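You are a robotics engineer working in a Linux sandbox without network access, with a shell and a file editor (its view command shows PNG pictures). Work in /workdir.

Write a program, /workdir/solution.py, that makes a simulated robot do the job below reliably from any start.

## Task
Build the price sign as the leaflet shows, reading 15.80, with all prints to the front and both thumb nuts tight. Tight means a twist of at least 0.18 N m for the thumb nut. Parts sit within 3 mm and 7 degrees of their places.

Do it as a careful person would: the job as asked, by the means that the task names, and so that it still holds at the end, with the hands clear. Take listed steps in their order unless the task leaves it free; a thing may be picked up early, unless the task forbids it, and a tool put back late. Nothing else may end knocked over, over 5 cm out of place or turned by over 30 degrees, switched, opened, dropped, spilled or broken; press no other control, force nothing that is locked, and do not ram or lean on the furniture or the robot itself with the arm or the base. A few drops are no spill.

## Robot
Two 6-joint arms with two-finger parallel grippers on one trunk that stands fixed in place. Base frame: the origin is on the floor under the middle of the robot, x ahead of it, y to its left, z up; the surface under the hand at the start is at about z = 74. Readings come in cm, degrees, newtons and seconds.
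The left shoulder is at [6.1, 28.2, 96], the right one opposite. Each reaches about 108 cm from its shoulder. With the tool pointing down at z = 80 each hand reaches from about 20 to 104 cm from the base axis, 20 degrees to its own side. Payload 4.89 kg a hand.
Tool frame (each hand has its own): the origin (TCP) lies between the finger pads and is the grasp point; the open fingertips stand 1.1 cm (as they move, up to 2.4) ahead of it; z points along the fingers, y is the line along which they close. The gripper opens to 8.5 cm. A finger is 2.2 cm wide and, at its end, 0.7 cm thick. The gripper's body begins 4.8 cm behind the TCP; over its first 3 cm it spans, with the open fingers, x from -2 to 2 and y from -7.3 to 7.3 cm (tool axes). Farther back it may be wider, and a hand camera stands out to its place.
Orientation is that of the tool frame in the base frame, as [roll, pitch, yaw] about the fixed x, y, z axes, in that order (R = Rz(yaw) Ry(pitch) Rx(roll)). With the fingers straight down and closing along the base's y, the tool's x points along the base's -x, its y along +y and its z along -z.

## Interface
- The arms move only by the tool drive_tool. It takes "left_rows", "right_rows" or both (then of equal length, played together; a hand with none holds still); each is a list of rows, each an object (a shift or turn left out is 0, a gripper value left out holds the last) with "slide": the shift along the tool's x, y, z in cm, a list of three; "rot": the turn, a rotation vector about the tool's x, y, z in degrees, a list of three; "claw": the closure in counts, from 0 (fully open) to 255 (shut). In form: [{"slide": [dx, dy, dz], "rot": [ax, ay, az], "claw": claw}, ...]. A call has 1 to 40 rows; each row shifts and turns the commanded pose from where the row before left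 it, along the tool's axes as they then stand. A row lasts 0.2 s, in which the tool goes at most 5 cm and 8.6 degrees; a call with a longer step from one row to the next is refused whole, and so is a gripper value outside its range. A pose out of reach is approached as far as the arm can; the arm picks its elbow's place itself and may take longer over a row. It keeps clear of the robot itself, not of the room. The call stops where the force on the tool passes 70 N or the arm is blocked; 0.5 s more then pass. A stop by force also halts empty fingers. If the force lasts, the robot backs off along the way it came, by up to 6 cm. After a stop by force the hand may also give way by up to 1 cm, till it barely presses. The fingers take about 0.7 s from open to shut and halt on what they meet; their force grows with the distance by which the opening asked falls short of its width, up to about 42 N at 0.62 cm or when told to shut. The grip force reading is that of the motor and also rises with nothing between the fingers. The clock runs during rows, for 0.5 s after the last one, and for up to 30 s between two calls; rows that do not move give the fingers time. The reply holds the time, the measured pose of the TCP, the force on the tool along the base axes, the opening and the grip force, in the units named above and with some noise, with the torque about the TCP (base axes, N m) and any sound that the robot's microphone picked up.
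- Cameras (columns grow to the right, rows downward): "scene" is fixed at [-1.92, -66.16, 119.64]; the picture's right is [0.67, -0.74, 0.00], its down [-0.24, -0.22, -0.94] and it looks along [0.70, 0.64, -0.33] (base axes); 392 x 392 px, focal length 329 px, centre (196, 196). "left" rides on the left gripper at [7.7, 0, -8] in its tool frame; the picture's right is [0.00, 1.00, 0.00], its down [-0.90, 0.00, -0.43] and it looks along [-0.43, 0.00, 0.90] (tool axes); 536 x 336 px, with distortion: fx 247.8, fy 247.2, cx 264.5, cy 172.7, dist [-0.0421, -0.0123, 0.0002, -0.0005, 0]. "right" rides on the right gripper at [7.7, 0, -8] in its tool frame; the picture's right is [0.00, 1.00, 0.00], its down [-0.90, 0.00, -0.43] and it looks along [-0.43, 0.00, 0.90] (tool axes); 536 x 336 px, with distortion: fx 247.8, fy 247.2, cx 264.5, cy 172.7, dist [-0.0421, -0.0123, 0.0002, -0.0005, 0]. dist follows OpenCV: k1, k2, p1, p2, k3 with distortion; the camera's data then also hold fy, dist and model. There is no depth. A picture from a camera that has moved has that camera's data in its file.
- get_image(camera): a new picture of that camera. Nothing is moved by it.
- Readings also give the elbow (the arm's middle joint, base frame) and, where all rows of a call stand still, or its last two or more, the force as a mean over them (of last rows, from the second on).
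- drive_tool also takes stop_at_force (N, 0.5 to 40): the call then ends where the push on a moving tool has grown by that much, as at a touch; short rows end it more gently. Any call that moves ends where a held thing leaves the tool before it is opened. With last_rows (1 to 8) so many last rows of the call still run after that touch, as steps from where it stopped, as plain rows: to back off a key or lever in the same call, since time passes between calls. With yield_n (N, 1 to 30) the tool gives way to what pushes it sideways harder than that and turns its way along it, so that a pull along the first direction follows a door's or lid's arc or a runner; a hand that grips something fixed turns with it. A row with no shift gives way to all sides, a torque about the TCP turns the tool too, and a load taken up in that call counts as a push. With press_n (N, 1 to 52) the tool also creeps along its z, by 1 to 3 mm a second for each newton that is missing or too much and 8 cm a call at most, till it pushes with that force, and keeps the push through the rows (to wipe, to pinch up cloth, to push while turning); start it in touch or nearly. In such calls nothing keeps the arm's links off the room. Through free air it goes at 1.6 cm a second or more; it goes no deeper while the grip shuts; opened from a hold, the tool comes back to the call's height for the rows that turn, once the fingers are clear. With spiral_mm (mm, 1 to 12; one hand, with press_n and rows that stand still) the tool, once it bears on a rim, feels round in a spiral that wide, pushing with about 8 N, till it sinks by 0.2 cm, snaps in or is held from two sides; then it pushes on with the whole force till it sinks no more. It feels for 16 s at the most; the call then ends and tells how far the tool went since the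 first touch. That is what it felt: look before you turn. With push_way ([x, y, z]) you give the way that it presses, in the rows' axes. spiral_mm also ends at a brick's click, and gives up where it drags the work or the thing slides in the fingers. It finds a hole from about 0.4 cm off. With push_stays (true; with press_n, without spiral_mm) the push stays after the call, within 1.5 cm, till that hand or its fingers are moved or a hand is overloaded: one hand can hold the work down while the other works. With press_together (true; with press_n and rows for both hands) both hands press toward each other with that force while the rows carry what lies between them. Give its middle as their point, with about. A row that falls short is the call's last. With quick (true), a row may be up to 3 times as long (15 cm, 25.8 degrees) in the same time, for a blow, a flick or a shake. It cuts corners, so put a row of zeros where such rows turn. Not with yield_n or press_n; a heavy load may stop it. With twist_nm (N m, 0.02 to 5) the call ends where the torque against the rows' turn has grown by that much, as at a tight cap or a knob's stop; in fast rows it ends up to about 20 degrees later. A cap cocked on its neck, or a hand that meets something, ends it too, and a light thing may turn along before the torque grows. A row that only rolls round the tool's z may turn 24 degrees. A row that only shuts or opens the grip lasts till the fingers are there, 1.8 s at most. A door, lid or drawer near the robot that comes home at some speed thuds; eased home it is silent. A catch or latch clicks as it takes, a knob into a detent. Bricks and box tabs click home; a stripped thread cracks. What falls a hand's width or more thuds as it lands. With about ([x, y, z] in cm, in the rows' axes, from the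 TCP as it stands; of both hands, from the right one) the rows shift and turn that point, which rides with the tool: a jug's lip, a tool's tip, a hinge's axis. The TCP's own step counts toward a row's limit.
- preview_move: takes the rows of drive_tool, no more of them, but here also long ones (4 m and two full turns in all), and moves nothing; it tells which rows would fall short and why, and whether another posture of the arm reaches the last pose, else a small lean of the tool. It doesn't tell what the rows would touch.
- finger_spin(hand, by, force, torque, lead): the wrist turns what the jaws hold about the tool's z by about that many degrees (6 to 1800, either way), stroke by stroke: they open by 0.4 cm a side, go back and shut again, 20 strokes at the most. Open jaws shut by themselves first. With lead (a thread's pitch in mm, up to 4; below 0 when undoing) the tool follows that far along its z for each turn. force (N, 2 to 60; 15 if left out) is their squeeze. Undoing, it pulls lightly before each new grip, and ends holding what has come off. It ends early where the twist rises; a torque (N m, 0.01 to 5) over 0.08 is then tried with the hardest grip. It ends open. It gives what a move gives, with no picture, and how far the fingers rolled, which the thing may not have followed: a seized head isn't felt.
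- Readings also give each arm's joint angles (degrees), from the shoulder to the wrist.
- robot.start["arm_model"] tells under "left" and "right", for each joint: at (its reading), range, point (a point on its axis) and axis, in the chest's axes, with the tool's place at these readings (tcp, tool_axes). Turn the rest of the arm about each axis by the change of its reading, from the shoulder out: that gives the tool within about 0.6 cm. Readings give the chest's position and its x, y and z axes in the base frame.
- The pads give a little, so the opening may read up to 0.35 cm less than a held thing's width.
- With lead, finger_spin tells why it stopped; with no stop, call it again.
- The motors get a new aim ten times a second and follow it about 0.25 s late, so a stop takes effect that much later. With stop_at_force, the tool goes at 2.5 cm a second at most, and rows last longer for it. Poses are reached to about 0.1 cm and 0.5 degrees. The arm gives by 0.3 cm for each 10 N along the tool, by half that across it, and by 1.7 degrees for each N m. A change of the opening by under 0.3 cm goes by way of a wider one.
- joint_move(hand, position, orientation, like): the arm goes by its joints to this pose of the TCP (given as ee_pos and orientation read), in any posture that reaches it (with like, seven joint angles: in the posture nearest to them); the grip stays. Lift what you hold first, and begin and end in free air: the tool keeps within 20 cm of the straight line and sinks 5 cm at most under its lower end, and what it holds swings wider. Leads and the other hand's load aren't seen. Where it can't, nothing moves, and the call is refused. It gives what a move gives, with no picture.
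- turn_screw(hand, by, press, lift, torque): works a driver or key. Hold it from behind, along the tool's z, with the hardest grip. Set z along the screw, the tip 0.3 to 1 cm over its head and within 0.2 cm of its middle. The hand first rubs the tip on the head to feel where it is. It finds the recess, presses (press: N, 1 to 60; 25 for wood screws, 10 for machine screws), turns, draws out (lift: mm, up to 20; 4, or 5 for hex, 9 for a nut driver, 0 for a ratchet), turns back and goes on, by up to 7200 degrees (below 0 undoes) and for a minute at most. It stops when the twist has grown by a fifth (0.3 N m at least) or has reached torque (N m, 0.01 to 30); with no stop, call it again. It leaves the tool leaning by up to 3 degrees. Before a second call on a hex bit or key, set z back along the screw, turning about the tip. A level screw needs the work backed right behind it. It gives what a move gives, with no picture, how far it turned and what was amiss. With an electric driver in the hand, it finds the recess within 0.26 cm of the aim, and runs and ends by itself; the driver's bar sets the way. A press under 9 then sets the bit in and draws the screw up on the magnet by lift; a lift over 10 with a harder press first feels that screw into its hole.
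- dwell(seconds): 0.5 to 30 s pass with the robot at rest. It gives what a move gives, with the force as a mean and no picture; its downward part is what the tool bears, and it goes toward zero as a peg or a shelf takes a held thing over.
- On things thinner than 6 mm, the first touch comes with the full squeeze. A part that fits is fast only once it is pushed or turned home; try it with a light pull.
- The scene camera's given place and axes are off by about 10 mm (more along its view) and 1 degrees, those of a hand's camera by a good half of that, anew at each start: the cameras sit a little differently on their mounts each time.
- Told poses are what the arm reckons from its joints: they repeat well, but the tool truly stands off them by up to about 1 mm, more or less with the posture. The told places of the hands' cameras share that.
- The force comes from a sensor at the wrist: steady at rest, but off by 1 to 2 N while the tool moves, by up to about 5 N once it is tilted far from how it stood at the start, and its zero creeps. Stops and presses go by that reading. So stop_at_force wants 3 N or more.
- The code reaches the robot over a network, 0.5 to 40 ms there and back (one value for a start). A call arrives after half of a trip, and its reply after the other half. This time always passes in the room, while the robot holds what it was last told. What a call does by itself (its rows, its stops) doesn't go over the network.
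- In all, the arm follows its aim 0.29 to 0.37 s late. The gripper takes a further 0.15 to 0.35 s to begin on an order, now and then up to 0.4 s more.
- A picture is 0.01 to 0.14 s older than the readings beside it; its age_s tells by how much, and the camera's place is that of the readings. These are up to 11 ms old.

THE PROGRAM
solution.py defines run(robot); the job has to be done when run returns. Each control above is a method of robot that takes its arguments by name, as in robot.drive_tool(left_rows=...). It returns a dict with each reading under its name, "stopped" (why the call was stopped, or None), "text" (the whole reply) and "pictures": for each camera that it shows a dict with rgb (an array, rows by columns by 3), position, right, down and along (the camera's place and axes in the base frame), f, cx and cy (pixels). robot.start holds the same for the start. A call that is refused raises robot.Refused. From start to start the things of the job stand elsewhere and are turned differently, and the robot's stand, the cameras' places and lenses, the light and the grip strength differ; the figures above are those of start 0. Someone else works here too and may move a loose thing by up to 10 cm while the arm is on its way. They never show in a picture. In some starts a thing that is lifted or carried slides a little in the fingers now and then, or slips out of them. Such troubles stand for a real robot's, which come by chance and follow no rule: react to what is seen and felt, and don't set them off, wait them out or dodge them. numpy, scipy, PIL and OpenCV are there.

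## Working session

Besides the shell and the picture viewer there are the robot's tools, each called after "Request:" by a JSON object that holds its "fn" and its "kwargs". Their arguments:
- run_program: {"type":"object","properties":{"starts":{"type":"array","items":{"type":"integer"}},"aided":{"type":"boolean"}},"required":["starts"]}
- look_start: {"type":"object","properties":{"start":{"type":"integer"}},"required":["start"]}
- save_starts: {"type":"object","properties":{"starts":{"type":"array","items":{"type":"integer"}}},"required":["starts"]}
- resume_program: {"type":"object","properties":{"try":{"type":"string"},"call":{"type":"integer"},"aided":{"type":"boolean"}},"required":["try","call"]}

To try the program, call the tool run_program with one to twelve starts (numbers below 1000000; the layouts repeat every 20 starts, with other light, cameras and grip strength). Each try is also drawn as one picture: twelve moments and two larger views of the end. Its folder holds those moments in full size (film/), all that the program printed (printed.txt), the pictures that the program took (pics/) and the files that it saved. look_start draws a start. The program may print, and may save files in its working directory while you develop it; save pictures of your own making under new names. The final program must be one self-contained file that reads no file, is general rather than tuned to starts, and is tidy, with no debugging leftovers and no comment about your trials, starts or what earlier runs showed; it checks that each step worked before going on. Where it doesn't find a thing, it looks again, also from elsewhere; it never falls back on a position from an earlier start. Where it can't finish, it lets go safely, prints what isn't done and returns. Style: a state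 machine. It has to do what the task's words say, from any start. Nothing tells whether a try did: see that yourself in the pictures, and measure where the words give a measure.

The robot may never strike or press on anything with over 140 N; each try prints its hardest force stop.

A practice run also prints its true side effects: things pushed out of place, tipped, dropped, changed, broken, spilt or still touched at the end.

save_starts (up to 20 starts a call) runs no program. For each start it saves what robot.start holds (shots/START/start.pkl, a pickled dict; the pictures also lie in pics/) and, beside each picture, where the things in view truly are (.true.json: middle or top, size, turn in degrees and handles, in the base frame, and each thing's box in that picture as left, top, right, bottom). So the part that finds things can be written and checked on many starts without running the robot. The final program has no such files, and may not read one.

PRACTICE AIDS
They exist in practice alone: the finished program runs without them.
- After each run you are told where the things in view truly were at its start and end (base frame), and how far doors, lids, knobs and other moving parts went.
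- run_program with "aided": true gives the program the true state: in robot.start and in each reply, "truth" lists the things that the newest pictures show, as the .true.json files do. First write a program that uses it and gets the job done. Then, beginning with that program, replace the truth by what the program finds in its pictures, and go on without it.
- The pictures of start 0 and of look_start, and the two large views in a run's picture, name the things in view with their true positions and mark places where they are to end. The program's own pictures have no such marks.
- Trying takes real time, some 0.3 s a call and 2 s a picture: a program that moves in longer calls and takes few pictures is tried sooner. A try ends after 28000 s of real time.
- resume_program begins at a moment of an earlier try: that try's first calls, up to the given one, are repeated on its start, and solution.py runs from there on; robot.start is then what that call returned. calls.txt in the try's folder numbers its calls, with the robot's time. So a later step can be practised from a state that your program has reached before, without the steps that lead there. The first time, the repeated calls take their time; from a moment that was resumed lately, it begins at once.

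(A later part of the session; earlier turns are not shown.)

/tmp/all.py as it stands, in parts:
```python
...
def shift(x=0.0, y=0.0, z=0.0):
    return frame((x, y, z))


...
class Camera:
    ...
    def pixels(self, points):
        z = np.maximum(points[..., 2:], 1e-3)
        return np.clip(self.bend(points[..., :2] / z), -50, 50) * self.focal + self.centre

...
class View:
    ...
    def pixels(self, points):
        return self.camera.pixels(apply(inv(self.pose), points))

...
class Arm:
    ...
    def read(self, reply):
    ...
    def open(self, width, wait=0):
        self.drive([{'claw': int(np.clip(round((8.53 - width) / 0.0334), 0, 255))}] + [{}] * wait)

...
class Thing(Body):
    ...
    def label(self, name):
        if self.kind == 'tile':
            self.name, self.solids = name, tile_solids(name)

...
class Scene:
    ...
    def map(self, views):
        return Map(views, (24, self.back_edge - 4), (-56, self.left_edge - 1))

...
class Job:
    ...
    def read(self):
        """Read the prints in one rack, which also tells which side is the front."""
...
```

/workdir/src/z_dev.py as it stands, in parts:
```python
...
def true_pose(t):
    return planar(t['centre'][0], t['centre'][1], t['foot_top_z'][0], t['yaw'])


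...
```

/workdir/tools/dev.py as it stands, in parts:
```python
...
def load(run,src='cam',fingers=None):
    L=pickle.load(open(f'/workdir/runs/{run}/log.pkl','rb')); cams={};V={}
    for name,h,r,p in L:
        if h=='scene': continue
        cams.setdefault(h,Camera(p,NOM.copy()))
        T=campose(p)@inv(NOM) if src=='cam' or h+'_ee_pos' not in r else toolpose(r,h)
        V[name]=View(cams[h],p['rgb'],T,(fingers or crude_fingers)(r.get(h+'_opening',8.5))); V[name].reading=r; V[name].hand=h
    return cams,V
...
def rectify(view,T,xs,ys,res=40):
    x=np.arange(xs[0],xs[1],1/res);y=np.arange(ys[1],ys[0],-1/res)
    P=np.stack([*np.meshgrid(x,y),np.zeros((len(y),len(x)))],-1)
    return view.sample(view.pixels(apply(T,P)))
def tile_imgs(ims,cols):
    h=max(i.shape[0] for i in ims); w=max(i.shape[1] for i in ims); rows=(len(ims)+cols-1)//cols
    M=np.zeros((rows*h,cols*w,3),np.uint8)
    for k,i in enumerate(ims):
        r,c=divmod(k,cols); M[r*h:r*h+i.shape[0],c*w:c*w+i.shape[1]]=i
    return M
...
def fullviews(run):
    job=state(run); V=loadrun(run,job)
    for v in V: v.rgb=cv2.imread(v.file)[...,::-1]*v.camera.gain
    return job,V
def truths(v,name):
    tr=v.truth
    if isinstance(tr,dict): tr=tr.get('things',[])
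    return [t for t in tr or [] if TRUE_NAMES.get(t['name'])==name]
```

Request:
{"fn": "run_program", "kwargs": {"starts": [120,121,122,123,124,125], "aided": true}}

```text
start 120: the program ran to its end; ended at 2263 s after 1087 calls; force stops 0; side effects: none; picture: runs/025_start120/film.png
truly, at the start (base frame, cm): sign base middle [70.8, -1.8, 76.2], turned -88.0 degrees; number one tile middle [55.7, 26.4, 78.3], turned -75.0 degrees; number five tile middle [73.9, 18.9, 78.3], turned -91.0 degrees; decimal point tile middle [57.5, 20.0, 78.3], turned -75.0 degrees; number eight tile middle [74.4, 38.6, 78.3], turned -91.0 degrees; number zero tile middle [54.0, 32.8, 78.3], turned -75.0 degrees; unit tile middle [74.3, 32.0, 78.3], turned -91.0 degrees; grooved post middle [65.4, -35.3, 84.0], turned -103.0 degrees; grooved post middle [63.9, -42.2, 84.0], turned 77.0 degrees; middle bar middle [54.1, -4.4, 74.7], turned 111.0 degrees; name board middle [84.3, -31.1, 78.4], turned -87.0 degrees; top rail middle [80.1, 5.6, 75.3], turned -88.0 degrees; offer star middle [86.4, 24.2, 79.2], turned -97.0 degrees; thumb nut middle [54.8, -20.9, 74.8], turned -142.0 degrees; thumb nut middle [76.8, -21.3, 74.8], turned -175.0 degrees; number six tile middle [52.2, 39.1, 78.3], turned -75.0 degrees
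truly, at the end (base frame, cm): sign base middle [70.8, -1.8, 76.2], turned -88.0 degrees; number one tile middle [70.4, 8.1, 79.1], turned -88.0 degrees; number five tile middle [70.5, 4.0, 79.1], turned -88.0 degrees; decimal point tile middle [70.6, 0.8, 79.1], turned -88.0 degrees; number eight tile middle [70.8, -2.4, 79.1], turned -87.0 degrees; number zero tile middle [71.0, -6.5, 79.1], turned -88.0 degrees; unit tile middle [71.2, -11.0, 79.1], turned -88.0 degrees; grooved post middle [70.3, 11.5, 84.8], turned -178.0 degrees; grooved post middle [71.3, -15.1, 84.8], turned 92.0 degrees; middle bar middle [42.9, 2.9, 74.7], turned -90.0 degrees; name board middle [84.3, -31.1, 78.4], turned -87.0 degrees; top rail middle [80.1, 5.6, 75.3], turned -88.0 degrees; offer star middle [86.4, 24.2, 79.2], turned -97.0 degrees; thumb nut middle [54.8, -20.9, 74.8], turned -142.0 degrees; thumb nut middle [76.8, -21.3, 74.8], turned -175.0 degrees; number six tile middle [52.2, 39.2, 78.3], turned -74.0 degrees
bar  err -0.16 0.01 2.10 yaw -0.6 tilt 11 [82.4, 88.7] open 3.18
verify: the bar does not sit right
TRACED 731 bar at [70.8 -1.7 85.5] tilt 12 True err [ 0.02 -0.15  0.13] tilt 11
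EVENT 740 rescue bar lifted: post  err 0.15 0.09 0.00 yaw -90.6 tilt 0 [75.6, 94.0] open 1.81
TRACED 756 bar at [43.   3.1 74.6] tilt 0 True err [-0.02 -0.05  0.06] tilt 0
EVENT 776 insert bar inserted: post  err -0.19 -0.07 0.00 yaw -90.6 tilt 2 [75.6, 94.1] open 1.81
EVENT 776 insert bar inserted: bar held err 0.10 -0.05 0.22 yaw -0.7 tilt 11 [82.4, 88.6] open 1.81
EVENT 782 verify bar verify: bar  err 0.13 0.02 2.00 yaw -0.6 tilt 11 [82.4, 88.5] open 3.18
verify: the bar does not sit right
EVENT 796 grasp bar lifted: post  err 0.11 0.14 -0.06 yaw -90.7 tilt 0 [75.6, 94.0] open 1.78
EVENT 796 grasp bar lifted: bar held err 0.21 -0.02 1.89 yaw 0.3 tilt 11 [95.1, 101.3] open 1.78
EVENT 798 carry bar carried: bar held err 0.12 -0.10 1.89 yaw 0.3 tilt 11 [97.2, 103.4] open 1.78
EVENT 806 insert bar inserted: post  err -0.06 0.10 0.00 yaw -90.5 tilt 1 [75.6, 94.0] open 1.78
EVENT 806 insert bar inserted: bar held err 0.17 -0.01 1.98 yaw 0.3 tilt 13 [82.4, 89.4] open 1.78
EVENT 812 verify bar verify: post  err -0.16 0.01 0.00 yaw -90.5 tilt 2 [75.6, 94.1] open 3.15
EVENT 812 verify bar verify: post  err -0.47 -0.00 0.00 yaw -0.5 tilt 2 [75.6, 94.1] open 3.15
EVENT 812 verify bar verify: bar  err 0.15 0.00 2.00 yaw 0.5 tilt 11 [82.4, 88.6] open 3.15
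verify: the bar does not sit right
TRACED 827 bar at [70.8 -1.6 85.4] tilt 11 True err [-0.03 -0.17  0.12] tilt 11
EVENT 836 rescue bar lifted: post  err 0.14 0.09 0.00 yaw -90.5 tilt 0 [75.6, 94.0] open 1.85
TRACED 852 bar at [43.   3.  74.6] tilt 0 True err [-0.01 -0.09  0.06] tilt 0
TRACED 880 bar at [43.   3.  74.6] tilt 0 True err [-0.03 -0.05  0.06] tilt 0
TRACED 903 bar at [43.1  3.  74.6] tilt 0 True err [-0.06 -0.08  0.06] tilt 0
TRACED 929 bar at [43.   3.  74.6] tilt 0 True err [-0.07 -0.07  0.06] tilt 0
TRACED 955 bar at [43.   3.  74.6] tilt 0 True err [-0.03 -0.05  0.06] tilt 0
TRACED 978 bar at [43.   3.  74.6] tilt 0 True err [-0.04 -0.04  0.06] tilt 0
TRACED 1002 bar at [43.   3.  74.6] tilt 0 True err [-0.07 -0.05  0.06] tilt 0
TRACED 1028 bar at [43.1  3.  74.6] tilt 0 True err [ 0.01 -0.05  0.06] tilt 0
TRACED 1056 bar at [43.   3.1 74.6] tilt 0 True err [-0.04 -0.06  0.06] tilt 0
TRACED 1084 bar at [42.9  3.  74.6] tilt 0 True err [-0.04 -0.08  0.06] tilt 0
step 8 calls 1087 pictures 270 real 1787 own 572 clock 2262.8

start 121: the program ran to its end; ended at 2074 s after 1059 calls; force stops 0; side effects: none; picture: runs/025_start121/film.png
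truly, at the start (base frame, cm): sign base middle [64.1, -3.5, 76.2], turned -92.0 degrees; number one tile middle [45.8, 21.0, 78.3], turned -106.0 degrees; number five tile middle [64.2, 25.4, 78.3], turned -106.0 degrees; decimal point tile middle [44.0, 14.6, 78.3], turned -106.0 degrees; number eight tile middle [69.5, 44.5, 78.3], turned -106.0 degrees; number zero tile middle [47.6, 27.3, 78.3], turned -106.0 degrees; unit tile middle [67.8, 38.1, 78.3], turned -106.0 degrees; grooved post middle [54.9, -35.1, 84.0], turned -79.0 degrees; grooved post middle [56.3, -42.0, 84.0], turned 101.0 degrees; middle bar middle [49.5, -3.8, 74.7], turned 104.0 degrees; name board middle [69.7, -34.5, 78.4], turned -99.0 degrees; top rail middle [77.2, 6.2, 75.3], turned 111.0 degrees; offer star middle [80.4, 32.4, 79.2], turned -60.0 degrees; thumb nut middle [50.8, -21.9, 74.8], turned -37.0 degrees; thumb nut middle [60.8, -26.9, 74.8], turned -116.0 degrees; number three tile middle [66.0, 31.8, 78.3], turned -106.0 degrees
truly, at the end (base frame, cm): sign base middle [64.1, -3.5, 76.2], turned -92.0 degrees; number one tile middle [64.5, 6.3, 79.1], turned -92.0 degrees; number five tile middle [64.0, 2.3, 79.1], turned -92.0 degrees; decimal point tile middle [64.2, -1.0, 79.1], turned -91.0 degrees; number eight tile middle [64.1, -4.1, 79.1], turned -92.0 degrees; number zero tile middle [63.9, -8.3, 79.1], turned -92.0 degrees; unit tile middle [63.8, -12.7, 79.1], turned -92.0 degrees; grooved post middle [64.7, 9.8, 84.8], turned 178.0 degrees; grooved post middle [63.6, -16.8, 84.8], turned 178.0 degrees; middle bar middle [49.6, -3.7, 74.7], turned -75.0 degrees; name board middle [69.7, -34.5, 78.4], turned -99.0 degrees; top rail middle [77.2, 6.2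, 75.3], turned 111.0 degrees; offer star middle [80.4, 32.4, 79.2], turned -60.0 degrees; thumb nut middle [50.8, -21.9, 74.8], turned -37.0 degrees; thumb nut middle [60.8, -26.9, 74.8], turned -116.0 degrees; number six tile middle [49.4, 33.7, 78.3], turned -106.0 degrees
 0.02 -0.01 -0.  ] tilt 0
EVENT 446 grasp post lifted: post held err -0.03 0.02 0.02 yaw -89.4 tilt 0 [78.0, 96.4] open 2.0
EVENT 463 verify post verify: post  err -0.06 0.05 0.00 yaw -89.7 tilt 0 [75.6, 94.0] open 3.4
DROP 477 post
TRACED 490 post at [ 59.3 -31.8  83.2] tilt 0 True err [ 0.06 -0.02  0.  ] tilt 0
EVENT 499 grasp post lifted: post held err 0.03 0.03 -0.01 yaw 89.7 tilt 0 [78.0, 96.4] open 2.0
EVENT 514 verify post verify: post  err -0.08 0.01 0.00 yaw 90.1 tilt 0 [75.6, 94.0] open 3.4
DROP 527 bar
TRACED 540 bar at [49.6 -3.8 74.6] tilt 0 True err [-0.03  0.    0.06] tilt 0
insert: the bar does not go in
insert: the bar does not go in
carry: the base is not where it was
insert: the bar does not go in
EVENT 697 insert bar inserted: post  err -0.01 -0.11 0.00 yaw 90.3 tilt 0 [75.6, 94.0] open 1.8
EVENT 704 insert bar inserted: post  err -0.01 -0.01 0.00 yaw 90.3 tilt 0 [75.6, 94.0] open 1.8
insert: the bar does not go in
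EVENT 734 insert bar inserted: post  err 0.05 -0.10 0.00 yaw 90.2 tilt 0 [75.6, 94.0] open 1.8
EVENT 742 insert bar inserted: post  err 0.04 0.00 0.00 yaw 90.2 tilt 0 [75.6, 94.0] open 1.8
insert: the bar does not go in
insert: the bar does not go in
insert: the bar does not go in
EVENT 872 insert bar inserted: bar held err -0.04 0.01 -0.28 yaw -0.5 tilt 0 [91.6, 93.0] open 1.8
insert: the bar does not go in
EVENT 909 insert bar inserted: post  err -0.03 -0.05 0.00 yaw 90.2 tilt 0 [75.6, 94.0] open 1.8
EVENT 917 insert bar inserted: post  err -0.04 0.05 0.00 yaw 90.2 tilt 0 [75.6, 94.0] open 1.8
insert: the bar does not go in
EVENT 946 insert bar inserted: post  err 0.01 -0.04 0.00 yaw 90.3 tilt 0 [75.6, 94.0] open 1.8
EVENT 952 insert bar inserted: post  err 0.01 0.06 0.00 yaw 90.3 tilt 0 [75.6, 94.0] open 1.8
EVENT 957 insert bar inserted: post  err 0.07 -0.04 0.00 yaw -89.7 tilt 0 [75.6, 94.0] open 1.8
EVENT 957 insert bar inserted: post  err 0.01 -0.04 0.00 yaw 90.3 tilt 0 [75.6, 94.0] open 1.8
insert: the bar does not go in
EVENT 971 approach bar above: post  err -0.03 -0.04 0.00 yaw -89.7 tilt 0 [75.6, 94.0] open 4.2
EVENT 971 approach bar above: post  err 0.01 0.06 0.00 yaw 90.3 tilt 0 [75.6, 94.0] open 4.2
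insert: the bar does not go in
EVENT 1032 insert bar inserted: post  err -0.00 -0.11 0.00 yaw 90.3 tilt 0 [75.6, 94.0] open 1.8
EVENT 1048 insert bar inserted: post  err -0.00 -0.01 0.00 yaw 90.3 tilt 0 [75.6, 94.0] open 1.8
insert: the bar does not go in
step 8 calls 1059 pictures 237 real 1292 own 70 clock 2074.3

start 122: the program ran to its end; ended at 1590 s after 807 calls; force stops 0; side effects: none; picture: runs/025_start122/film.png
truly, at the start (base frame, cm): sign base middle [59.4, -0.4, 76.2], turned -97.0 degrees; number one tile middle [57.3, 32.7, 78.3], turned -90.0 degrees; number five tile middle [64.9, 22.3, 78.3], turned -90.0 degrees; decimal point tile middle [57.2, 26.1, 78.3], turned -90.0 degrees; number eight tile middle [64.8, 42.1, 78.3], turned -90.0 degrees; number zero tile middle [57.3, 39.3, 78.3], turned -90.0 degrees; unit tile middle [64.9, 35.5, 78.3], turned -90.0 degrees; grooved post middle [57.4, -31.6, 84.0], turned -98.0 degrees; grooved post middle [56.5, -38.5, 84.0], turned 82.0 degrees; middle bar middle [47.1, -15.3, 74.7], turned -101.0 degrees; name board middle [80.7, -29.1, 78.4], turned -100.0 degrees; top rail middle [71.1, 0.4, 75.3], turned -94.0 degrees; offer star middle [83.0, 18.0, 79.2], turned -95.0 degrees; thumb nut middle [61.6, -22.4, 74.8], turned 124.0 degrees; thumb nut middle [78.9, -12.1, 74.8], turned 10.0 degrees; number three tile middle [64.9, 28.9, 78.3], turned -90.0 degrees
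truly, at the end (base frame, cm): sign base middle [59.4, -0.4, 76.2], turned -97.0 degrees; number one tile middle [60.5, 9.4, 79.1], turned -97.0 degrees; number five tile middle [60.0, 5.3, 79.1], turned -97.0 degrees; decimal point tile middle [59.7, 2.2, 79.1], turned -97.0 degrees; number eight tile middle [59.3, -1.0, 79.1], turned -97.0 degrees; number zero tile middle [58.7, -5.1, 79.1], turned -97.0 degrees; unit tile middle [58.2, -9.6, 79.1], turned -97.0 degrees; grooved post middle [61.0, 12.8, 84.8], turned -7.0 degrees; grooved post middle [26.5, 9.8, 75.0], turned 55.0 degrees; middle bar middle [47.1, -15.3, 74.7], turned -101.0 degrees; name board middle [80.7, -29.1, 78.4], turned -100.0 degrees; top rail middle [71.1, 0.4, 75.3], turned -94.0 degrees; offer star middle [83.0, 18.0, 79.2], turned -95.0 degrees; thumb nut middle [61.2, -23.8, 74.8], turned 114.0 degrees; thumb nut middle [78.9, -12.1, 74.8], turned 10.0 degrees; number six tile middle [57.3, 45.9, 78.3], turned -90.0 degrees
6] open 1.99
TRACED 523 post at [37.6  2.7 83.2] tilt 0 True err [0.   0.05 0.  ] tilt 0
EVENT 533 grasp post lifted: post held err -0.05 -0.04 0.04 yaw 90.8 tilt 0 [78.1, 96.5] open 1.99
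EVENT 541 insert post inserted: post held err -0.00 0.04 -0.25 yaw 89.9 tilt 0 [75.6, 94.0] open 1.99
EVENT 547 verify post verify: post  err 0.02 -0.02 0.00 yaw 89.9 tilt 0 [75.6, 94.0] open 3.44
DROP 559 post
TRACED 572 post at [ 57.9 -25.3  78.2] tilt 93 True err [0.19 2.35 0.13] tilt 87
TRACED 596 post at [37.1  2.9 85.5] tilt 0 True err [ 0.01 -0.01 -2.28] tilt 180
EVENT 607 grasp post lifted: post held err -0.03 0.02 -2.23 yaw -89.9 tilt 180 [78.0, 96.4] open 1.99
insert: the left arm was stopped: stopped in row 4 (left hand): the force on the tool changed by as much as was asked; the commanded pose now lies on the row's line, as far along as the tool got
put_back: the left arm was stopped: stopped in row 4 (left hand): the force on the tool changed by as much as was asked; the commanded pose now lies on the row's line, as far along as the tool got
put_back: the left arm was stopped: stopped in row 4 (left hand): the force on the tool changed by as much as was asked; the commanded pose now lies on the row's line, as far along as the tool got
put_back: the left arm was stopped: stopped in row 4 (left hand): the force on the tool changed by as much as was asked; the commanded pose now lies on the row's line, as far along as the tool got
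put_back: the left arm was stopped: stopped in row 4 (left hand): the force on the tool changed by as much as was asked; the commanded pose now lies on the row's line, as far along as the tool got
put_back: the left arm was stopped: stopped in row 4 (left hand): the force on the tool changed by as much as was asked; the commanded pose now lies on the row's line, as far along as the tool got
put_back: the left arm was stopped: stopped in row 4 (left hand): the force on the tool changed by as much as was asked; the commanded pose now lies on the row's line, as far along as the tool got
put_back: the left arm was stopped: stopped in row 4 (left hand): the force on the tool changed by as much as was asked; the commanded pose now lies on the row's line, as far along as the tool got
HEARD 643 put_back post ['heard: thud']
find: the post is not where it was
examine: the post was not found
examine: the post was not found
examine: the post was not found
examine: the post was not found
step 7 calls 807 pictures 230 real 953 own 115 clock 1589.6

start 123: the program ran to its end; ended at 305 s after 165 calls; force stops 0; side effects: none; picture: runs/025_start123/film.png
truly, at the start (base frame, cm): sign base middle [59.7, 0.3, 76.2], turned -91.0 degrees; number one tile middle [45.1, 28.6, 78.3], turned -91.0 degrees; number five tile middle [63.3, 24.3, 78.3], turned -85.0 degrees; decimal point tile middle [45.0, 22.0, 78.3], turned -91.0 degrees; number eight tile middle [61.7, 44.0, 78.3], turned -85.0 degrees; number zero tile middle [45.3, 35.2, 78.3], turned -91.0 degrees; unit tile middle [62.3, 37.5, 78.3], turned -85.0 degrees; grooved post middle [51.5, -34.4, 84.0], turned -102.0 degrees; grooved post middle [50.1, -41.3, 84.0], turned 78.0 degrees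; middle bar middle [42.0, -15.7, 74.7], turned 43.0 degrees; name board middle [76.2, -34.2, 78.4], turned -101.0 degrees; top rail middle [76.4, 2.2, 75.3], turned 70.0 degrees; offer star middle [86.8, 24.9, 79.2], turned -105.0 degrees; thumb nut middle [58.8, -24.6, 74.8], turned -100.0 degrees; thumb nut middle [65.0, -22.8, 74.8], turned -45.0 degrees; number six tile middle [45.5, 41.8, 78.3], turned -91.0 degrees
truly, at the end (base frame, cm): sign base middle [59.7, 0.3, 76.2], turned -91.0 degrees; number one tile middle [37.0, 5.9, 77.5], turned 61.0 degrees; number five tile middle [63.3, 24.3, 78.3], turned -85.0 degrees; decimal point tile middle [45.0, 22.0, 78.3], turned -91.0 degrees; number eight tile middle [61.7, 44.0, 78.3], turned -85.0 degrees; number zero tile middle [45.3, 35.2, 78.3], turned -92.0 degrees; unit tile middle [62.3, 37.5, 78.3], turned -85.0 degrees; grooved post middle [51.5, -34.4, 84.0], turned -102.0 degrees; grooved post middle [50.1, -41.3, 84.0], turned 78.0 degrees; middle bar middle [42.0, -15.7, 74.7], turned 43.0 degrees; name board middle [76.2, -34.2, 78.4], turned -101.0 degrees; top rail middle [76.4, 2.2, 75.3], turned 70.0 degrees; offer star middle [86.8, 24.9, 79.2], turned -105.0 degrees; thumb nut middle [58.8, -24.6, 74.8], turned -100.0 degrees; thumb nut middle [65.0, -22.8, 74.8], turned -45.0 degrees; near tile holder middle [45.3, 31.9, 75.0], turned -92.0 degrees
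HEARD 55 carry 1 ['heard: thud']
DROP 55 1
TRACED 68 1 at [51.8 17.7 74.4] tilt 90 False err [ 0.01  0.03 -0.  ] tilt 90
set_down: the left arm was stopped: it fell short
TRACED 100 1 at [40.1  6.  77.5] tilt 180 True err [ 0.03 -0.    0.04] tilt 180
TRACED 124 1 at [40.1  6.  75.7] tilt 90 True err [-0.07 -0.04  0.02] tilt 90
set_down: the left arm was stopped: it fell short
withdraw: the left arm was stopped: it fell short
withdraw: the left arm was stopped: it fell short
withdraw: the left arm was stopped: it fell short
withdraw: the left arm was stopped: it fell short
withdraw: the left arm was stopped: it fell short
withdraw: the left arm was stopped: it fell short
withdraw: the left arm was stopped: it fell short
withdraw: the left arm was stopped: it fell short
withdraw: the left arm was stopped: it fell short
withdraw: the left arm was stopped: it fell short
withdraw: the left arm was stopped: it fell short
give_up: the left arm was stopped: it fell short
step 0 calls 165 pictures 42 real 188 own 25 clock 304.9

start 124: the program ran to its end; ended at 1710 s after 838 calls; force stops 0; side effects: none; picture: runs/025_start124/film.png
truly, at the start (base frame, cm): sign base middle [46.3, -9.8, 76.2], turned 110.0 degrees; number one tile middle [65.4, 31.9, 78.3], turned -71.0 degrees; number five tile middle [80.2, 23.6, 78.3], turned -75.0 degrees; decimal point tile middle [67.5, 25.6, 78.3], turned -71.0 degrees; number eight tile middle [75.2, 42.8, 78.3], turned -75.0 degrees; number zero tile middle [63.3, 38.2, 78.3], turned -71.0 degrees; unit tile middle [77.0, 36.4, 78.3], turned -75.0 degrees; grooved post middle [70.6, -34.3, 84.0], turned -117.0 degrees; grooved post middle [67.4, -40.5, 84.0], turned 63.0 degrees; middle bar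 middle [61.7, 12.3, 74.7], turned 167.0 degrees; name board middle [90.1, -29.9, 78.4], turned -83.0 degrees; top rail middle [79.2, 2.5, 75.3], turned -167.0 degrees; offer star middle [88.4, 26.9, 79.2], turned -76.0 degrees; thumb nut middle [69.9, -7.8, 74.8], turned -25.0 degrees; thumb nut middle [71.3, -14.4, 74.8], turned -53.0 degrees; number six tile middle [61.1, 44.4, 78.3], turned -71.0 degrees
truly, at the end (base frame, cm): sign base middle [46.3, -9.8, 76.2], turned 110.0 degrees; number one tile middle [49.8, -19.1, 79.1], turned 110.0 degrees; number five tile middle [48.4, -15.3, 79.1], turned 109.0 degrees; decimal point tile middle [47.3, -12.3, 79.1], turned 110.0 degrees; number eight tile middle [46.1, -9.2, 79.1], turned 110.0 degrees; number zero tile middle [44.8, -5.4, 79.1], turned 110.0 degrees; unit tile middle [43.1, -1.1, 79.1], turned 110.0 degrees; grooved post middle [36.8, -35.9, 83.2], turned 150.0 degrees; grooved post middle [67.4, -40.5, 84.0], turned 63.0 degrees; middle bar middle [61.7, 12.3, 74.7], turned 167.0 degrees; name board middle [90.1, -29.9, 78.4], turned -83.0 degrees; top rail middle [79.2, 2.5, 75.3], turned -167.0 degrees; offer star middle [88.4, 26.9, 79.2], turned -76.0 degrees; thumb nut middle [69.9, -7.8, 74.8], turned -25.0 degrees; thumb nut middle [71.3, -14.4, 74.8], turned -53.0 degrees
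DROP 55 1
TRACED 68 1 at [60.  29.9 74.4] tilt 90 True err [-0.04  0.06 -0.  ] tilt 90
TRACED 99 1 at [49.1 29.9 77.5] tilt 0 True err [-0.    0.06  0.02] tilt 0
DROP 132 5
TRACED 145 5 at [73.5 26.4 74.4] tilt 90 True err [-0.06 -0.02 -0.  ] tilt 90
TRACED 174 5 at [46.  33.  74.4] tilt 90 True err [-0.08  0.03 -0.  ] tilt 90
TRACED 197 5 at [45.9 30.  77.5] tilt 0 True err [-0.05  0.03  0.02] tilt 0
DROP 254 8
TRACED 267 8 at [70.7 31.4 75.7] tilt 90 True err [-0.02  0.04  0.02] tilt 90
set_down: the part slipped out of the fingers
TRACED 292 8 at [50.8 32.3 74.4] tilt 90 False err [-0.04  0.04 -0.  ] tilt 90
TRACED 314 8 at [49.1 33.  77.5] tilt 180 True err [-0.09  0.01  0.04] tilt 180
TRACED 340 8 at [49.  33.1 75.7] tilt 90 True err [-0.03  0.02  0.02] tilt 90
set_down: the left arm has no free way to [43.4 40.6 90.6]
TRACED 375 8 at [46.  36.  77.5] tilt 0 True err [-0.12 -0.01  0.  ] tilt 0
HEARD 459 carry post ['heard: thud']
DROP 459 post
TRACED 472 post at [ 48.7 -34.8  75. ] tilt 90 True err [-0.07  0.04  0.  ] tilt 90
examine: the post was not found
examine: the post was not found
examine: the post was not found
examine: the post was not found
examine: the post was not found
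TRACED 698 post at [ 24.1 -19.   85.5] tilt 90 True err [ 12.75 -16.91  -2.27] tilt 0
rescue: the fingers did not close on the post
TRACED 748 post at [ 23.9 -22.3  88.6] tilt 89 True err [ 12.94 -13.55  -5.36] tilt 0
rescue: the fingers did not close on the post
TRACED 784 post at [23.9 -1.2 89.9] tilt 91 True err [ 12.9  -34.68  -6.7 ] tilt 0
rescue: the fingers did not close on the post
TRACED 834 post at [23.8 -0.8 92. ] tilt 88 True err [ 12.96 -35.11  -8.79] tilt 0
step 6 calls 838 pictures 260 real 1067 own 170 clock 1710.3

start 125: the program ran to its end; ended at 2810 s after 1359 calls; force stops 0; side effects: none; picture: runs/025_start125/film.png
truly, at the start (base frame, cm): sign base middle [67.5, -1.2, 76.2], turned -83.0 degrees; number one tile middle [51.9, 30.0, 78.3], turned -59.0 degrees; number five tile middle [66.8, 21.9, 78.3], turned -98.0 degrees; decimal point tile middle [55.3, 24.3, 78.3], turned -59.0 degrees; number eight tile middle [69.4, 41.5, 78.3], turned -98.0 degrees; number zero tile middle [48.6, 35.7, 78.3], turned -59.0 degrees; unit tile middle [68.5, 35.0, 78.3], turned -98.0 degrees; grooved post middle [67.2, -37.9, 84.0], turned -114.0 degrees; grooved post middle [64.3, -44.3, 84.0], turned 66.0 degrees; middle bar middle [44.8, 0.2, 74.7], turned -165.0 degrees; name board middle [82.2, -34.0, 78.4], turned -97.0 degrees; top rail middle [79.0, -1.1, 75.3], turned 82.0 degrees; offer star middle [80.4, 27.4, 79.2], turned -124.0 degrees; thumb nut middle [54.7, -16.7, 74.8], turned -156.0 degrees; thumb nut middle [61.2, -24.7, 74.8], turned -103.0 degrees; number six tile middle [45.2, 41.3, 78.3], turned -59.0 degrees
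truly, at the end (base frame, cm): sign base middle [67.5, -1.2, 76.2], turned -83.0 degrees; number one tile middle [66.0, 8.6, 79.1], turned -83.0 degrees; number five tile middle [66.8, 4.5, 79.1], turned -83.0 degrees; decimal point tile middle [67.2, 1.3, 79.1], turned -83.0 degrees; number eight tile middle [67.6, -1.7, 79.1], turned -83.0 degrees; number zero tile middle [68.1, -5.9, 79.1], turned -83.0 degrees; unit tile middle [68.6, -10.4, 79.1], turned -83.0 degrees; grooved post middle [66.0, 12.0, 84.8], turned -173.0 degrees; grooved post middle [69.1, -14.4, 84.8], turned -173.0 degrees; middle bar middle [44.7, 0.3, 74.7], turned -165.0 degrees; name board middle [82.2, -34.0, 78.4], turned -97.0 degrees; top rail middle [79.0, -1.1, 75.3], turned 82.0 degrees; offer star middle [80.4, 27.4, 79.2], turned -124.0 degrees; thumb nut middle [54.7, -16.7, 74.8], turned -156.0 degrees; thumb nut middle [61.2, -24.7, 74.8], turned -103.0 degrees; number six tile middle [45.2, 41.3, 78.3], turned -59.0 degrees
serted: post  err -0.07 -0.01 0.00 yaw -89.9 tilt 0 [75.6, 94.0] open 1.8
EVENT 900 insert bar inserted: post  err 0.03 -0.02 0.00 yaw -89.9 tilt 0 [75.6, 94.0] open 1.8
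EVENT 907 insert bar inserted: post  err -0.07 -0.01 0.00 yaw -89.9 tilt 0 [75.6, 94.0] open 1.8
insert: the bar does not go in
EVENT 920 approach bar above: post  err 0.03 -0.02 0.00 yaw -89.9 tilt 0 [75.6, 94.0] open 4.2
EVENT 935 insert bar inserted: post  err -0.10 0.07 0.00 yaw -90.0 tilt 0 [75.6, 94.0] open 1.8
insert: the bar does not go in
EVENT 963 approach bar above: post  err 0.00 0.06 0.00 yaw -90.0 tilt 0 [75.6, 94.0] open 4.16
insert: the bar does not go in
EVENT 1026 insert bar inserted: post  err -0.11 0.08 0.00 yaw -89.9 tilt 0 [75.6, 94.0] open 1.8
EVENT 1033 insert bar inserted: post  err -0.01 0.07 0.00 yaw -89.9 tilt 0 [75.6, 94.0] open 1.8
insert: the bar does not go in
EVENT 1068 insert bar inserted: post  err -0.16 0.05 0.00 yaw -90.0 tilt 0 [75.6, 94.0] open 1.8
EVENT 1073 insert bar inserted: post  err -0.06 0.04 0.00 yaw -90.0 tilt 0 [75.6, 94.0] open 1.8
insert: the bar does not go in
EVENT 1091 approach bar above: post  err -0.16 0.05 0.00 yaw -90.0 tilt 0 [75.6, 94.0] open 4.2
EVENT 1107 insert bar inserted: post  err -0.03 0.09 0.00 yaw -89.9 tilt 0 [75.6, 94.0] open 1.8
insert: the bar does not go in
EVENT 1166 insert bar inserted: post  err -0.11 -0.02 0.00 yaw -89.8 tilt 0 [75.6, 94.0] open 1.8
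insert: the bar does not go in
EVENT 1188 approach bar above: post  err -0.01 -0.04 0.00 yaw -89.8 tilt 0 [75.6, 94.0] open 4.2
EVENT 1209 insert bar inserted: post  err -0.09 0.05 0.00 yaw -89.9 tilt 0 [75.6, 94.0] open 1.8
insert: the bar does not go in
EVENT 1230 approach bar above: post  err 0.01 0.04 0.00 yaw -89.9 tilt 0 [75.6, 94.0] open 4.2
insert: the bar does not go in
EVENT 1299 insert bar inserted: post  err -0.09 0.08 0.00 yaw -90.0 tilt 0 [75.6, 94.0] open 1.8
insert: the bar does not go in
EVENT 1320 approach bar above: post  err 0.01 0.07 0.00 yaw -90.0 tilt 0 [75.6, 94.0] open 4.2
EVENT 1335 insert bar inserted: post  err -0.17 0.06 0.00 yaw -90.0 tilt 0 [75.6, 94.0] open 1.8
EVENT 1341 insert bar inserted: post  err -0.07 0.05 0.00 yaw -90.0 tilt 0 [75.6, 94.0] open 1.8
EVENT 1341 insert bar inserted: post  err 0.08 0.01 0.00 yaw 90.0 tilt 0 [75.6, 94.0] open 1.8
EVENT 1350 insert bar inserted: post  err -0.02 0.02 0.00 yaw 90.0 tilt 0 [75.6, 94.0] open 1.8
insert: the bar does not go in
step 8 calls 1359 pictures 284 real 1643 own 63 clock 2810.3
```

```bash
cd /workdir; for s in 120 121 122 124 125; do echo == $s; grep -E "^\[.*(approach|examine) post|groove|TRACED.*post|EVENT.*grasp post" runs/025_start$s/notes.txt | cut -c1-130 | grep -v "examine post" | head -14; done; cat tools/calls.py; python tools/calls.py 025_start123 74 82; python tools/calls.py 025_start123 132 141
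```

```text
== 120
[500] 1062s approach post
    groove [ 70.02 108.65 109.77 125.89]
    TRACED 523 post at [65.1 22.1 75. ] tilt 90 True err [ 0.08 -0.1   0.  ] tilt 90
    TRACED 548 post at [39.9 18.  83.2] tilt 0 True err [ 0.01 -0.01  0.  ] tilt 0
[548] 1168s approach post
    groove [ 92.98 107.06 114.45  88.87]
    EVENT 557 grasp post lifted: post held err -0.05 0.04 0.05 yaw -90.3 tilt 0 [78.1, 96.5] open 2.0
[575] 1224s approach post
    groove [ 77.14 122.02 122.75 106.74]
== 121
[386] 707s approach post
    groove [ 68.87 120.08 137.98 161.67]
    TRACED 410 post at [ 54.8 -35.2  84. ] tilt 0 True err [ 0.06 -0.05  0.  ] tilt 0
    TRACED 436 post at [ 37.1 -36.   83.2] tilt 0 True err [ 0.02 -0.01 -0.  ] tilt 0
[436] 805s approach post
    groove [   nan 118.98 125.54  66.66]
    EVENT 446 grasp post lifted: post held err -0.03 0.02 0.02 yaw -89.4 tilt 0 [78.0, 96.4] open 2.0
[465] 860s approach post
    groove [ 79.31 124.87 126.79 104.39]
    TRACED 490 post at [ 59.3 -31.8  83.2] tilt 0 True err [ 0.06 -0.02  0.  ] tilt 0
[490] 902s approach post
    groove [   nan  82.58 144.65 146.28]
    EVENT 499 grasp post lifted: post held err 0.03 0.03 -0.01 yaw 89.7 tilt 0 [78.0, 96.4] open 2.0
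== 122
[472] 897s approach post
    groove [ 80.29 110.66 106.62 117.28]
    TRACED 498 post at [ 67.2 -24.2  75. ] tilt 90 True err [-0.13  0.09  0.  ] tilt 90
    TRACED 523 post at [37.6  2.7 83.2] tilt 0 True err [0.   0.05 0.  ] tilt 0
[523] 998s approach post
    groove [ 99.87  78.68 114.52 105.84]
    EVENT 533 grasp post lifted: post held err -0.05 -0.04 0.04 yaw 90.8 tilt 0 [78.1, 96.5] open 1.99
[549] 1052s approach post
    groove [ 77.82 137.46 141.34 113.09]
    TRACED 572 post at [ 57.9 -25.3  78.2] tilt 93 True err [0.19 2.35 0.13] tilt 87
    TRACED 596 post at [37.1  2.9 85.5] tilt 0 True err [ 0.01 -0.01 -2.28] tilt 180
[597] 1150s approach post
    groove [106.72 116.21 112.8  152.5 ]
    EVENT 607 grasp post lifted: post held err -0.03 0.02 -2.23 yaw -89.9 tilt 180 [78.0, 96.4] open 1.99
== 124
[449] 886s approach post
    groove [ 60.05 104.85 113.5  121.88]
    TRACED 472 post at [ 48.7 -34.8  75. ] tilt 90 True err [-0.07  0.04  0.  ] tilt 90
    TRACED 698 post at [ 24.1 -19.   85.5] tilt 90 True err [ 12.75 -16.91  -2.27] tilt 0
    TRACED 748 post at [ 23.9 -22.3  88.6] tilt 89 True err [ 12.94 -13.55  -5.36] tilt 0
    TRACED 784 post at [23.9 -1.2 89.9] tilt 91 True err [ 12.9  -34.68  -6.7 ] tilt 0
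    TRACED 834 post at [23.8 -0.8 92. ] tilt 88 True err [ 12.96 -35.11  -8.79] tilt 0
== 125
[639] 1244s approach post
    groove [ 66.74 125.11 113.3  129.09]
    TRACED 663 post at [ 66.7 -25.   83.2] tilt 0 True err [-0.    0.05 -0.  ] tilt 0
[663] 1287s approach post
    groove [   nan 133.15 133.66  77.16]
    EVENT 673 grasp post lifted: post held err -0.02 0.03 0.01 yaw -90.0 tilt 0 [78.0, 96.4] open 2.0
[687] 1342s approach post
    groove [ 41.9  118.21 117.48 111.56]
    TRACED 710 post at [ 63.9 -19.4  75. ] tilt 90 True err [0.02 0.01 0.  ] tilt 90
    TRACED 735 post at [ 48.9 -33.1  83.2] tilt 0 True err [0.02 0.06 0.  ] tilt 0
[735] 1442s approach post
    groove [114.12  80.91 132.09 126.33]
    EVENT 744 grasp post lifted: post held err -0.04 0.03 0.02 yaw 90.4 tilt 0 [78.0, 96.4] open 2.0
import pickle,sys,numpy as np
np.set_printoptions(precision=2,suppress=True,linewidth=200)
L=pickle.load(open(f'/workdir/runs/{sys.argv[1]}/log.pkl','rb')); a,b=int(sys.argv[2]),int(sys.argv[3])
for n,name,lab,k,r,t in L:
    if a<=n<=b:
        if name=='get_image': print(n,lab,'image'); continue
        h='left' if 'left_rows' in k or k.get('hand')=='left' else 'right'
        rows=k.get(h+'_rows',[]); claw=[x['claw'] for x in rows if 'claw' in x]
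        print(n,lab,h[0],len(rows),claw or '',{x:y for x,y in k.items() if 'rows' not in x} or '','t',r['clock'],r[h+'_ee_pos'],r[h+'_orientation'],'F',r[h+'_ft_force'],'o',r[h+'_opening'],r[h+'_gripper_force'],(r['stopped'] or '')[:75])
74 rescue 1 l 1   t 137.2 [55.05, 16.73, 78.29] [179.7, -29.8, 163.5] F [0.5, -1.2, 0.5] o 4.22 0.1 
75 rescue 1 l 20  {'stop_at_force': 6.0} t 141.8 [54.14, 16.93, 76.55] [179.7, -29.8, 163.5] F [0.4, -1.5, 0.8] o 4.22 0.0 
76 rescue 1 l 1 [255]  t 143.3 [54.15, 16.93, 76.56] [179.7, -29.8, 163.5] F [-0.3, -2.1, 1.4] o 3.39 19.8 
77 rescue 1 l 10  {'stop_at_force': 15} t 145.9 [54.11, 16.97, 81.54] [179.7, -29.8, 163.5] F [0.2, -1.0, 0.1] o 3.39 19.8 
78 rescue 1 image
79 set_down 1 l 23   t 151.3 [38.97, 7.86, 84.44] [179.9, 60.3, 119.9] F [-2.0, 0.6, -1.0] o 3.39 19.9 
80 set_down 1 l 6  {'stop_at_force': 8} t 153.2 [39.0, 7.81, 81.48] [179.9, 60.2, 119.9] F [-2.0, 0.0, -0.7] o 3.39 19.7 
81 set_down 1 l 21  {'stop_at_force': 5.0} t 157.3 [38.99, 7.81, 79.97] [-180.0, 60.3, 120.0] F [-1.5, 0.2, 0.8] o 3.39 19.8 stopped in row 18 (left hand): the force on the tool changed by as much as 
82 set_down 1 image
132 rescue 1 image
133 set_down 1 l 24   t 266.1 [35.66, 3.76, 83.48] [-179.5, 60.0, -119.8] F [3.4, -1.1, 2.0] o 0.9 19.6 
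134 set_down 1 l 6  {'stop_at_force': 8} t 268.0 [35.7, 3.75, 80.46] [-179.5, 60.0, -119.8] F [3.3, -0.4, 2.3] o 0.9 19.8 
135 set_down 1 l 1   t 268.8 [35.65, 3.64, 80.57] [-179.5, 60.0, -119.7] F [3.2, -0.6, 2.1] o 0.9 19.8 
136 set_down 1 l 21  {'stop_at_force': 5.0} t 272.7 [35.65, 3.63, 79.15] [-179.5, 60.0, -119.8] F [3.1, -0.8, 3.5] o 0.9 19.8 stopped in row 17 (left hand): the force on the tool changed by as much as 
137 set_down 1 image
138 set_down 1 l 5 [221]  t 274.4 [35.65, 3.63, 79.15] [-179.5, 60.0, -119.8] F [3.5, -0.5, 1.9] o 1.09 0.2 
139 set_down 1 l 1 [205]  t 275.7 [35.65, 3.63, 79.15] [-179.5, 60.0, -119.8] F [3.1, -0.4, 2.1] o 1.66 0.2 
140 set_down 1 l 6  {'stop_at_force': 30} t 278.7 [32.99, -0.85, 82.15] [-179.5, 60.0, -119.8] F [4.0, -1.2, 1.7] o 1.66 0.0 
141 set_down 1 l 4   t 279.6 [32.97, -0.82, 83.27] [-179.5, 60.0, -119.8] F [3.6, -0.4, 1.8] o 1.66 0.1 
```

```bash
cd /workdir; python - <<'EOF'
import pickle
L=pickle.load(open('runs/025_start123/log.pkl','rb'))
for l in L:
    if l[0] in (85,86,141,142): print(l[0],l[4]['left_joint angles'],l[4]['left_ee_pos'],l[4]['left_elbow'],[x for x in l[4]['text'].split('\n') if not x.startswith(('left','right','chest','clock'))])
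EOF
grep -n -A3 HEARD runs/025_start123/notes.txt | head -20; python tools/calls.py 025_start122 608 624 | cut -c1-190; cat > /tmp/g.py <<'EOF'
exec(open('/workdir/tools/dev.py').read())
ims=[]
for run,calls in (('120',(548,)),('121',(436,490)),('122',(523,)),('125',(663,735))):
    job,V=fullviews('025_start'+run)
    for c in calls:
        vs=[v for v in V if c-7<v.call<=c+5 and v.label.startswith(('exam','appr'))][-4:]
        for v in vs:
            t=min(truths(v,'post'),key=lambda t:abs(t['foot_top_z'][0]-74)); P=true_pose(t)@shift(z=16)
            im=rectify(v,P,(-2,2),(-2,2),40); ims.append(np.clip(im,0,255).astype(np.uint8)[...,::-1].copy())
        ims+= [np.zeros((160,160,3),np.uint8)]*(4-len(vs))
cv2.imwrite('/workdir/pics/a.png',tile_imgs(ims,8))
EOF
python /tmp/g.py
```

```text
85 [5.1, 56.3, 0.0, 152.7, 254.3, 44.8, -35.2] [38.65, 8.36, 80.38] [41.23, 38.1, 119.58] []
86 [5.1, 56.3, 0.0, 152.7, 254.3, 44.8, -35.2] [38.64, 8.36, 80.38] [41.23, 38.1, 119.58] []
141 [62.7, 38.0, 0.0, 96.1, 91.4, 137.0, 142.0] [32.97, -0.82, 83.27] [17.4, 18.4, 129.49] []
142 [62.7, 38.0, 0.0, 96.1, 91.4, 137.0, 142.0] [32.97, -0.82, 83.27] [17.4, 18.4, 129.49] []
33:    HEARD 55 ['heard: thud']
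34-    DROP 1
35-[55] 100s recover 1
36-    trace [0.96 0.96] [0.85 0.84]
608 carry post l 18   t 1170.1 [57.78, -13.59, 101.06] [180.0, -0.2, -97.0] F [-0.6, 0.8, -1.9] o 1.99 29.9 
609 carry post image
610 insert post l 6  {'stop_at_force': 8} t 1173.1 [57.74, -13.8, 95.22] [180.0, -0.2, -97.0] F [0.4, 0.9, -0.9] o 1.99 29.5 
611 insert post l 1   t 1174.0 [57.8, -13.71, 94.85] [180.0, -0.2, -97.0] F [-0.4, 0.9, -1.4] o 1.99 30.0 
612 insert post l 40  {'stop_at_force': 6.0} t 1180.5 [57.73, -13.66, 92.35] [-179.9, 0.0, -97.0] F [-0.3, 1.2, 0.5] o 1.99 29.6 stopped in row 30 (left hand): the force on the tool changed 
613 insert post l 4  {'stop_at_force': 30} t 1182.2 [57.73, -13.68, 94.9] [180.0, -0.2, -97.0] F [0.0, 0.7, -2.2] o 1.99 30.0 
614 insert post l 4  {'stop_at_force': 8} t 1183.9 [59.4, -14.0, 94.92] [178.0, -0.2, -96.6] F [-1.2, 1.1, -0.5] o 1.99 29.5 stopped in row 4 (left hand): the force on the tool changed by as
615 put_back post l 5  {'stop_at_force': 30} t 1185.8 [59.42, -13.95, 97.87] [178.2, -0.3, -96.5] F [0.1, 0.3, -2.3] o 1.99 30.0 
616 put_back post l 17   t 1189.9 [37.05, 6.01, 93.97] [-179.8, 0.2, -90.0] F [0.2, 0.6, -1.4] o 1.99 30.4 
617 put_back post l 4  {'stop_at_force': 8} t 1192.2 [37.01, 6.02, 90.73] [-179.9, 0.2, -90.0] F [-0.7, 0.8, 0.2] o 1.99 30.0 stopped in row 4 (left hand): the force on the tool changed by a
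618 put_back post l 5  {'stop_at_force': 30} t 1194.0 [37.0, 6.05, 93.72] [-179.8, 0.2, -90.0] F [-0.1, 0.7, -2.1] o 1.99 29.2 
619 put_back post l 2   t 1195.2 [37.01, 6.04, 93.98] [179.9, -0.2, -90.0] F [0.0, 0.7, -2.2] o 1.99 29.4 
620 put_back post l 4  {'stop_at_force': 8} t 1197.5 [37.04, 6.0, 90.72] [179.9, -0.2, -90.0] F [-0.6, 0.9, 0.3] o 1.99 29.5 stopped in row 4 (left hand): the force on the tool changed by as
621 put_back post l 5  {'stop_at_force': 30} t 1199.3 [37.02, 6.03, 93.74] [180.0, -0.3, -90.0] F [0.2, 0.2, -2.1] o 1.99 30.0 
622 put_back post l 2   t 1200.5 [37.0, 6.02, 93.99] [-179.8, 0.2, -90.0] F [0.3, 0.6, -2.3] o 1.99 30.1 
623 put_back post l 4  {'stop_at_force': 8} t 1202.7 [37.03, 5.99, 90.72] [-179.8, 0.2, -90.0] F [-0.3, 0.4, 0.2] o 1.99 29.9 stopped in row 4 (left hand): the force on the tool changed by a
624 put_back post l 5  {'stop_at_force': 30} t 1204.6 [36.96, 6.02, 93.69] [-179.8, 0.2, -90.0] F [0.3, 0.4, -2.8] o 1.99 29.3 
```

View /workdir/pics/a.png

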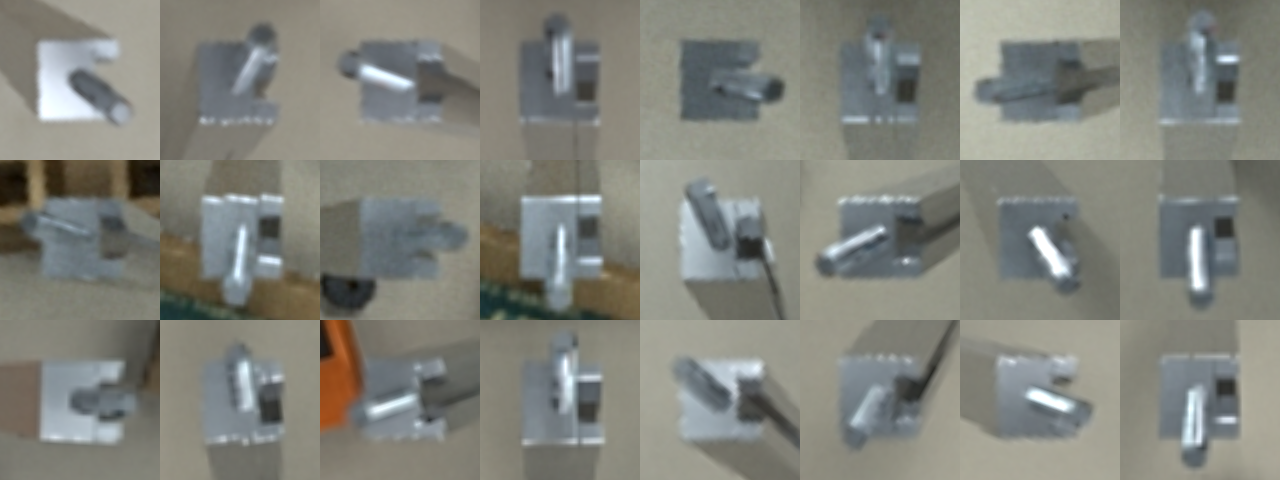

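```bash
cd /workdir; grep -l -i "preview" runs/*/calls.txt | head -3; grep -rh -i -A2 "preview\|fall short" runs/00*/printed.txt | head -12 | cut -c1-300; sed -n '/TRACED 472/,/TRACED 698/p' runs/025_start124/notes.txt | grep -E "merit|leads|set |pinch" | head -12 | cut -c1-200;  cat > /tmp/g.py <<'EOF'
exec(open('/workdir/tools/dev.py').read())
ims=[]
for run,calls in (('122',(572,596)),('120',(523,)),('125',(710,)),('124',(472,499))):
    job,V=fullviews('025_start'+run)
    for c in calls:
        vs=[v for v in V if c-9<v.call<=c and v.label.startswith(('exam'))][-3:]
        for v in vs:
            ts=[t for t in truths(v,'post') if t['tilt']>3 or abs(t['foot_top_z'][0]-74)<.1]
            c0=v.pixels(np.array(ts[0]['centre'])) if ts else np.array([268,138])
            ims.append(cv2.getRectSubPix(np.clip(v.rgb,0,255).astype(np.uint8)[...,::-1].copy(),(250,230),tuple(map(float,c0))))
        ims+= [np.zeros((230,250,3),np.uint8)]*(3-len(vs))
cv2.imwrite('/workdir/pics/a.png',tile_imgs(ims,6))
EOF
python /tmp/g.py
```

```text
runs/006_start12/calls.txt
right hand would fall short: row 1 (row 1: joint 3 at its end (1 is at the shoulder); short by 19.0 cm and 0.0 degrees; no clear posture reaches the last pose from here)
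    pinch right 2.0 0.68 lean 45.0 45.0 rest 0.0 0.0
    pinched 2.0 25.6 [ 0.8 -0.1  2.5] [-0.03  0.03 -0.05 -0.05 -0.    0.35]
    set stopped in row 19 (r [-1.1 -2.  -1.9] [ 0.13  0.05  0.04  0.3   0.07 -0.13]
    merit 3 0.47
    leads [ 28.09 -28.84  86.71   0.6 ] [ 29.56 -60.33  78.76   0.4 ] [ 22.99 -35.83  93.68   0.35] [ 29.89 -63.01  77.23   0.27] [ 22.55 -37.45  93.91   0.21] [ 22.82 -36.63  91.56   0.17] [ 96.73 -2
    merit 3 0.3
    merit 3 0.44
    merit 3 0.42
    leads [ 27.79 -26.44  85.56   0.46] [ 27.56 -47.45  77.73   0.36] [ 27.97 -20.37  84.23   0.3 ] [ 29.33 -60.12  75.82   0.29] [ 28.16 -16.41  84.92   0.28] [ 22.72 -36.63  94.35   0.23] [ 73.33 -7
    merit 3 0.5
    merit 3 0.45
    merit 3 0.46
```

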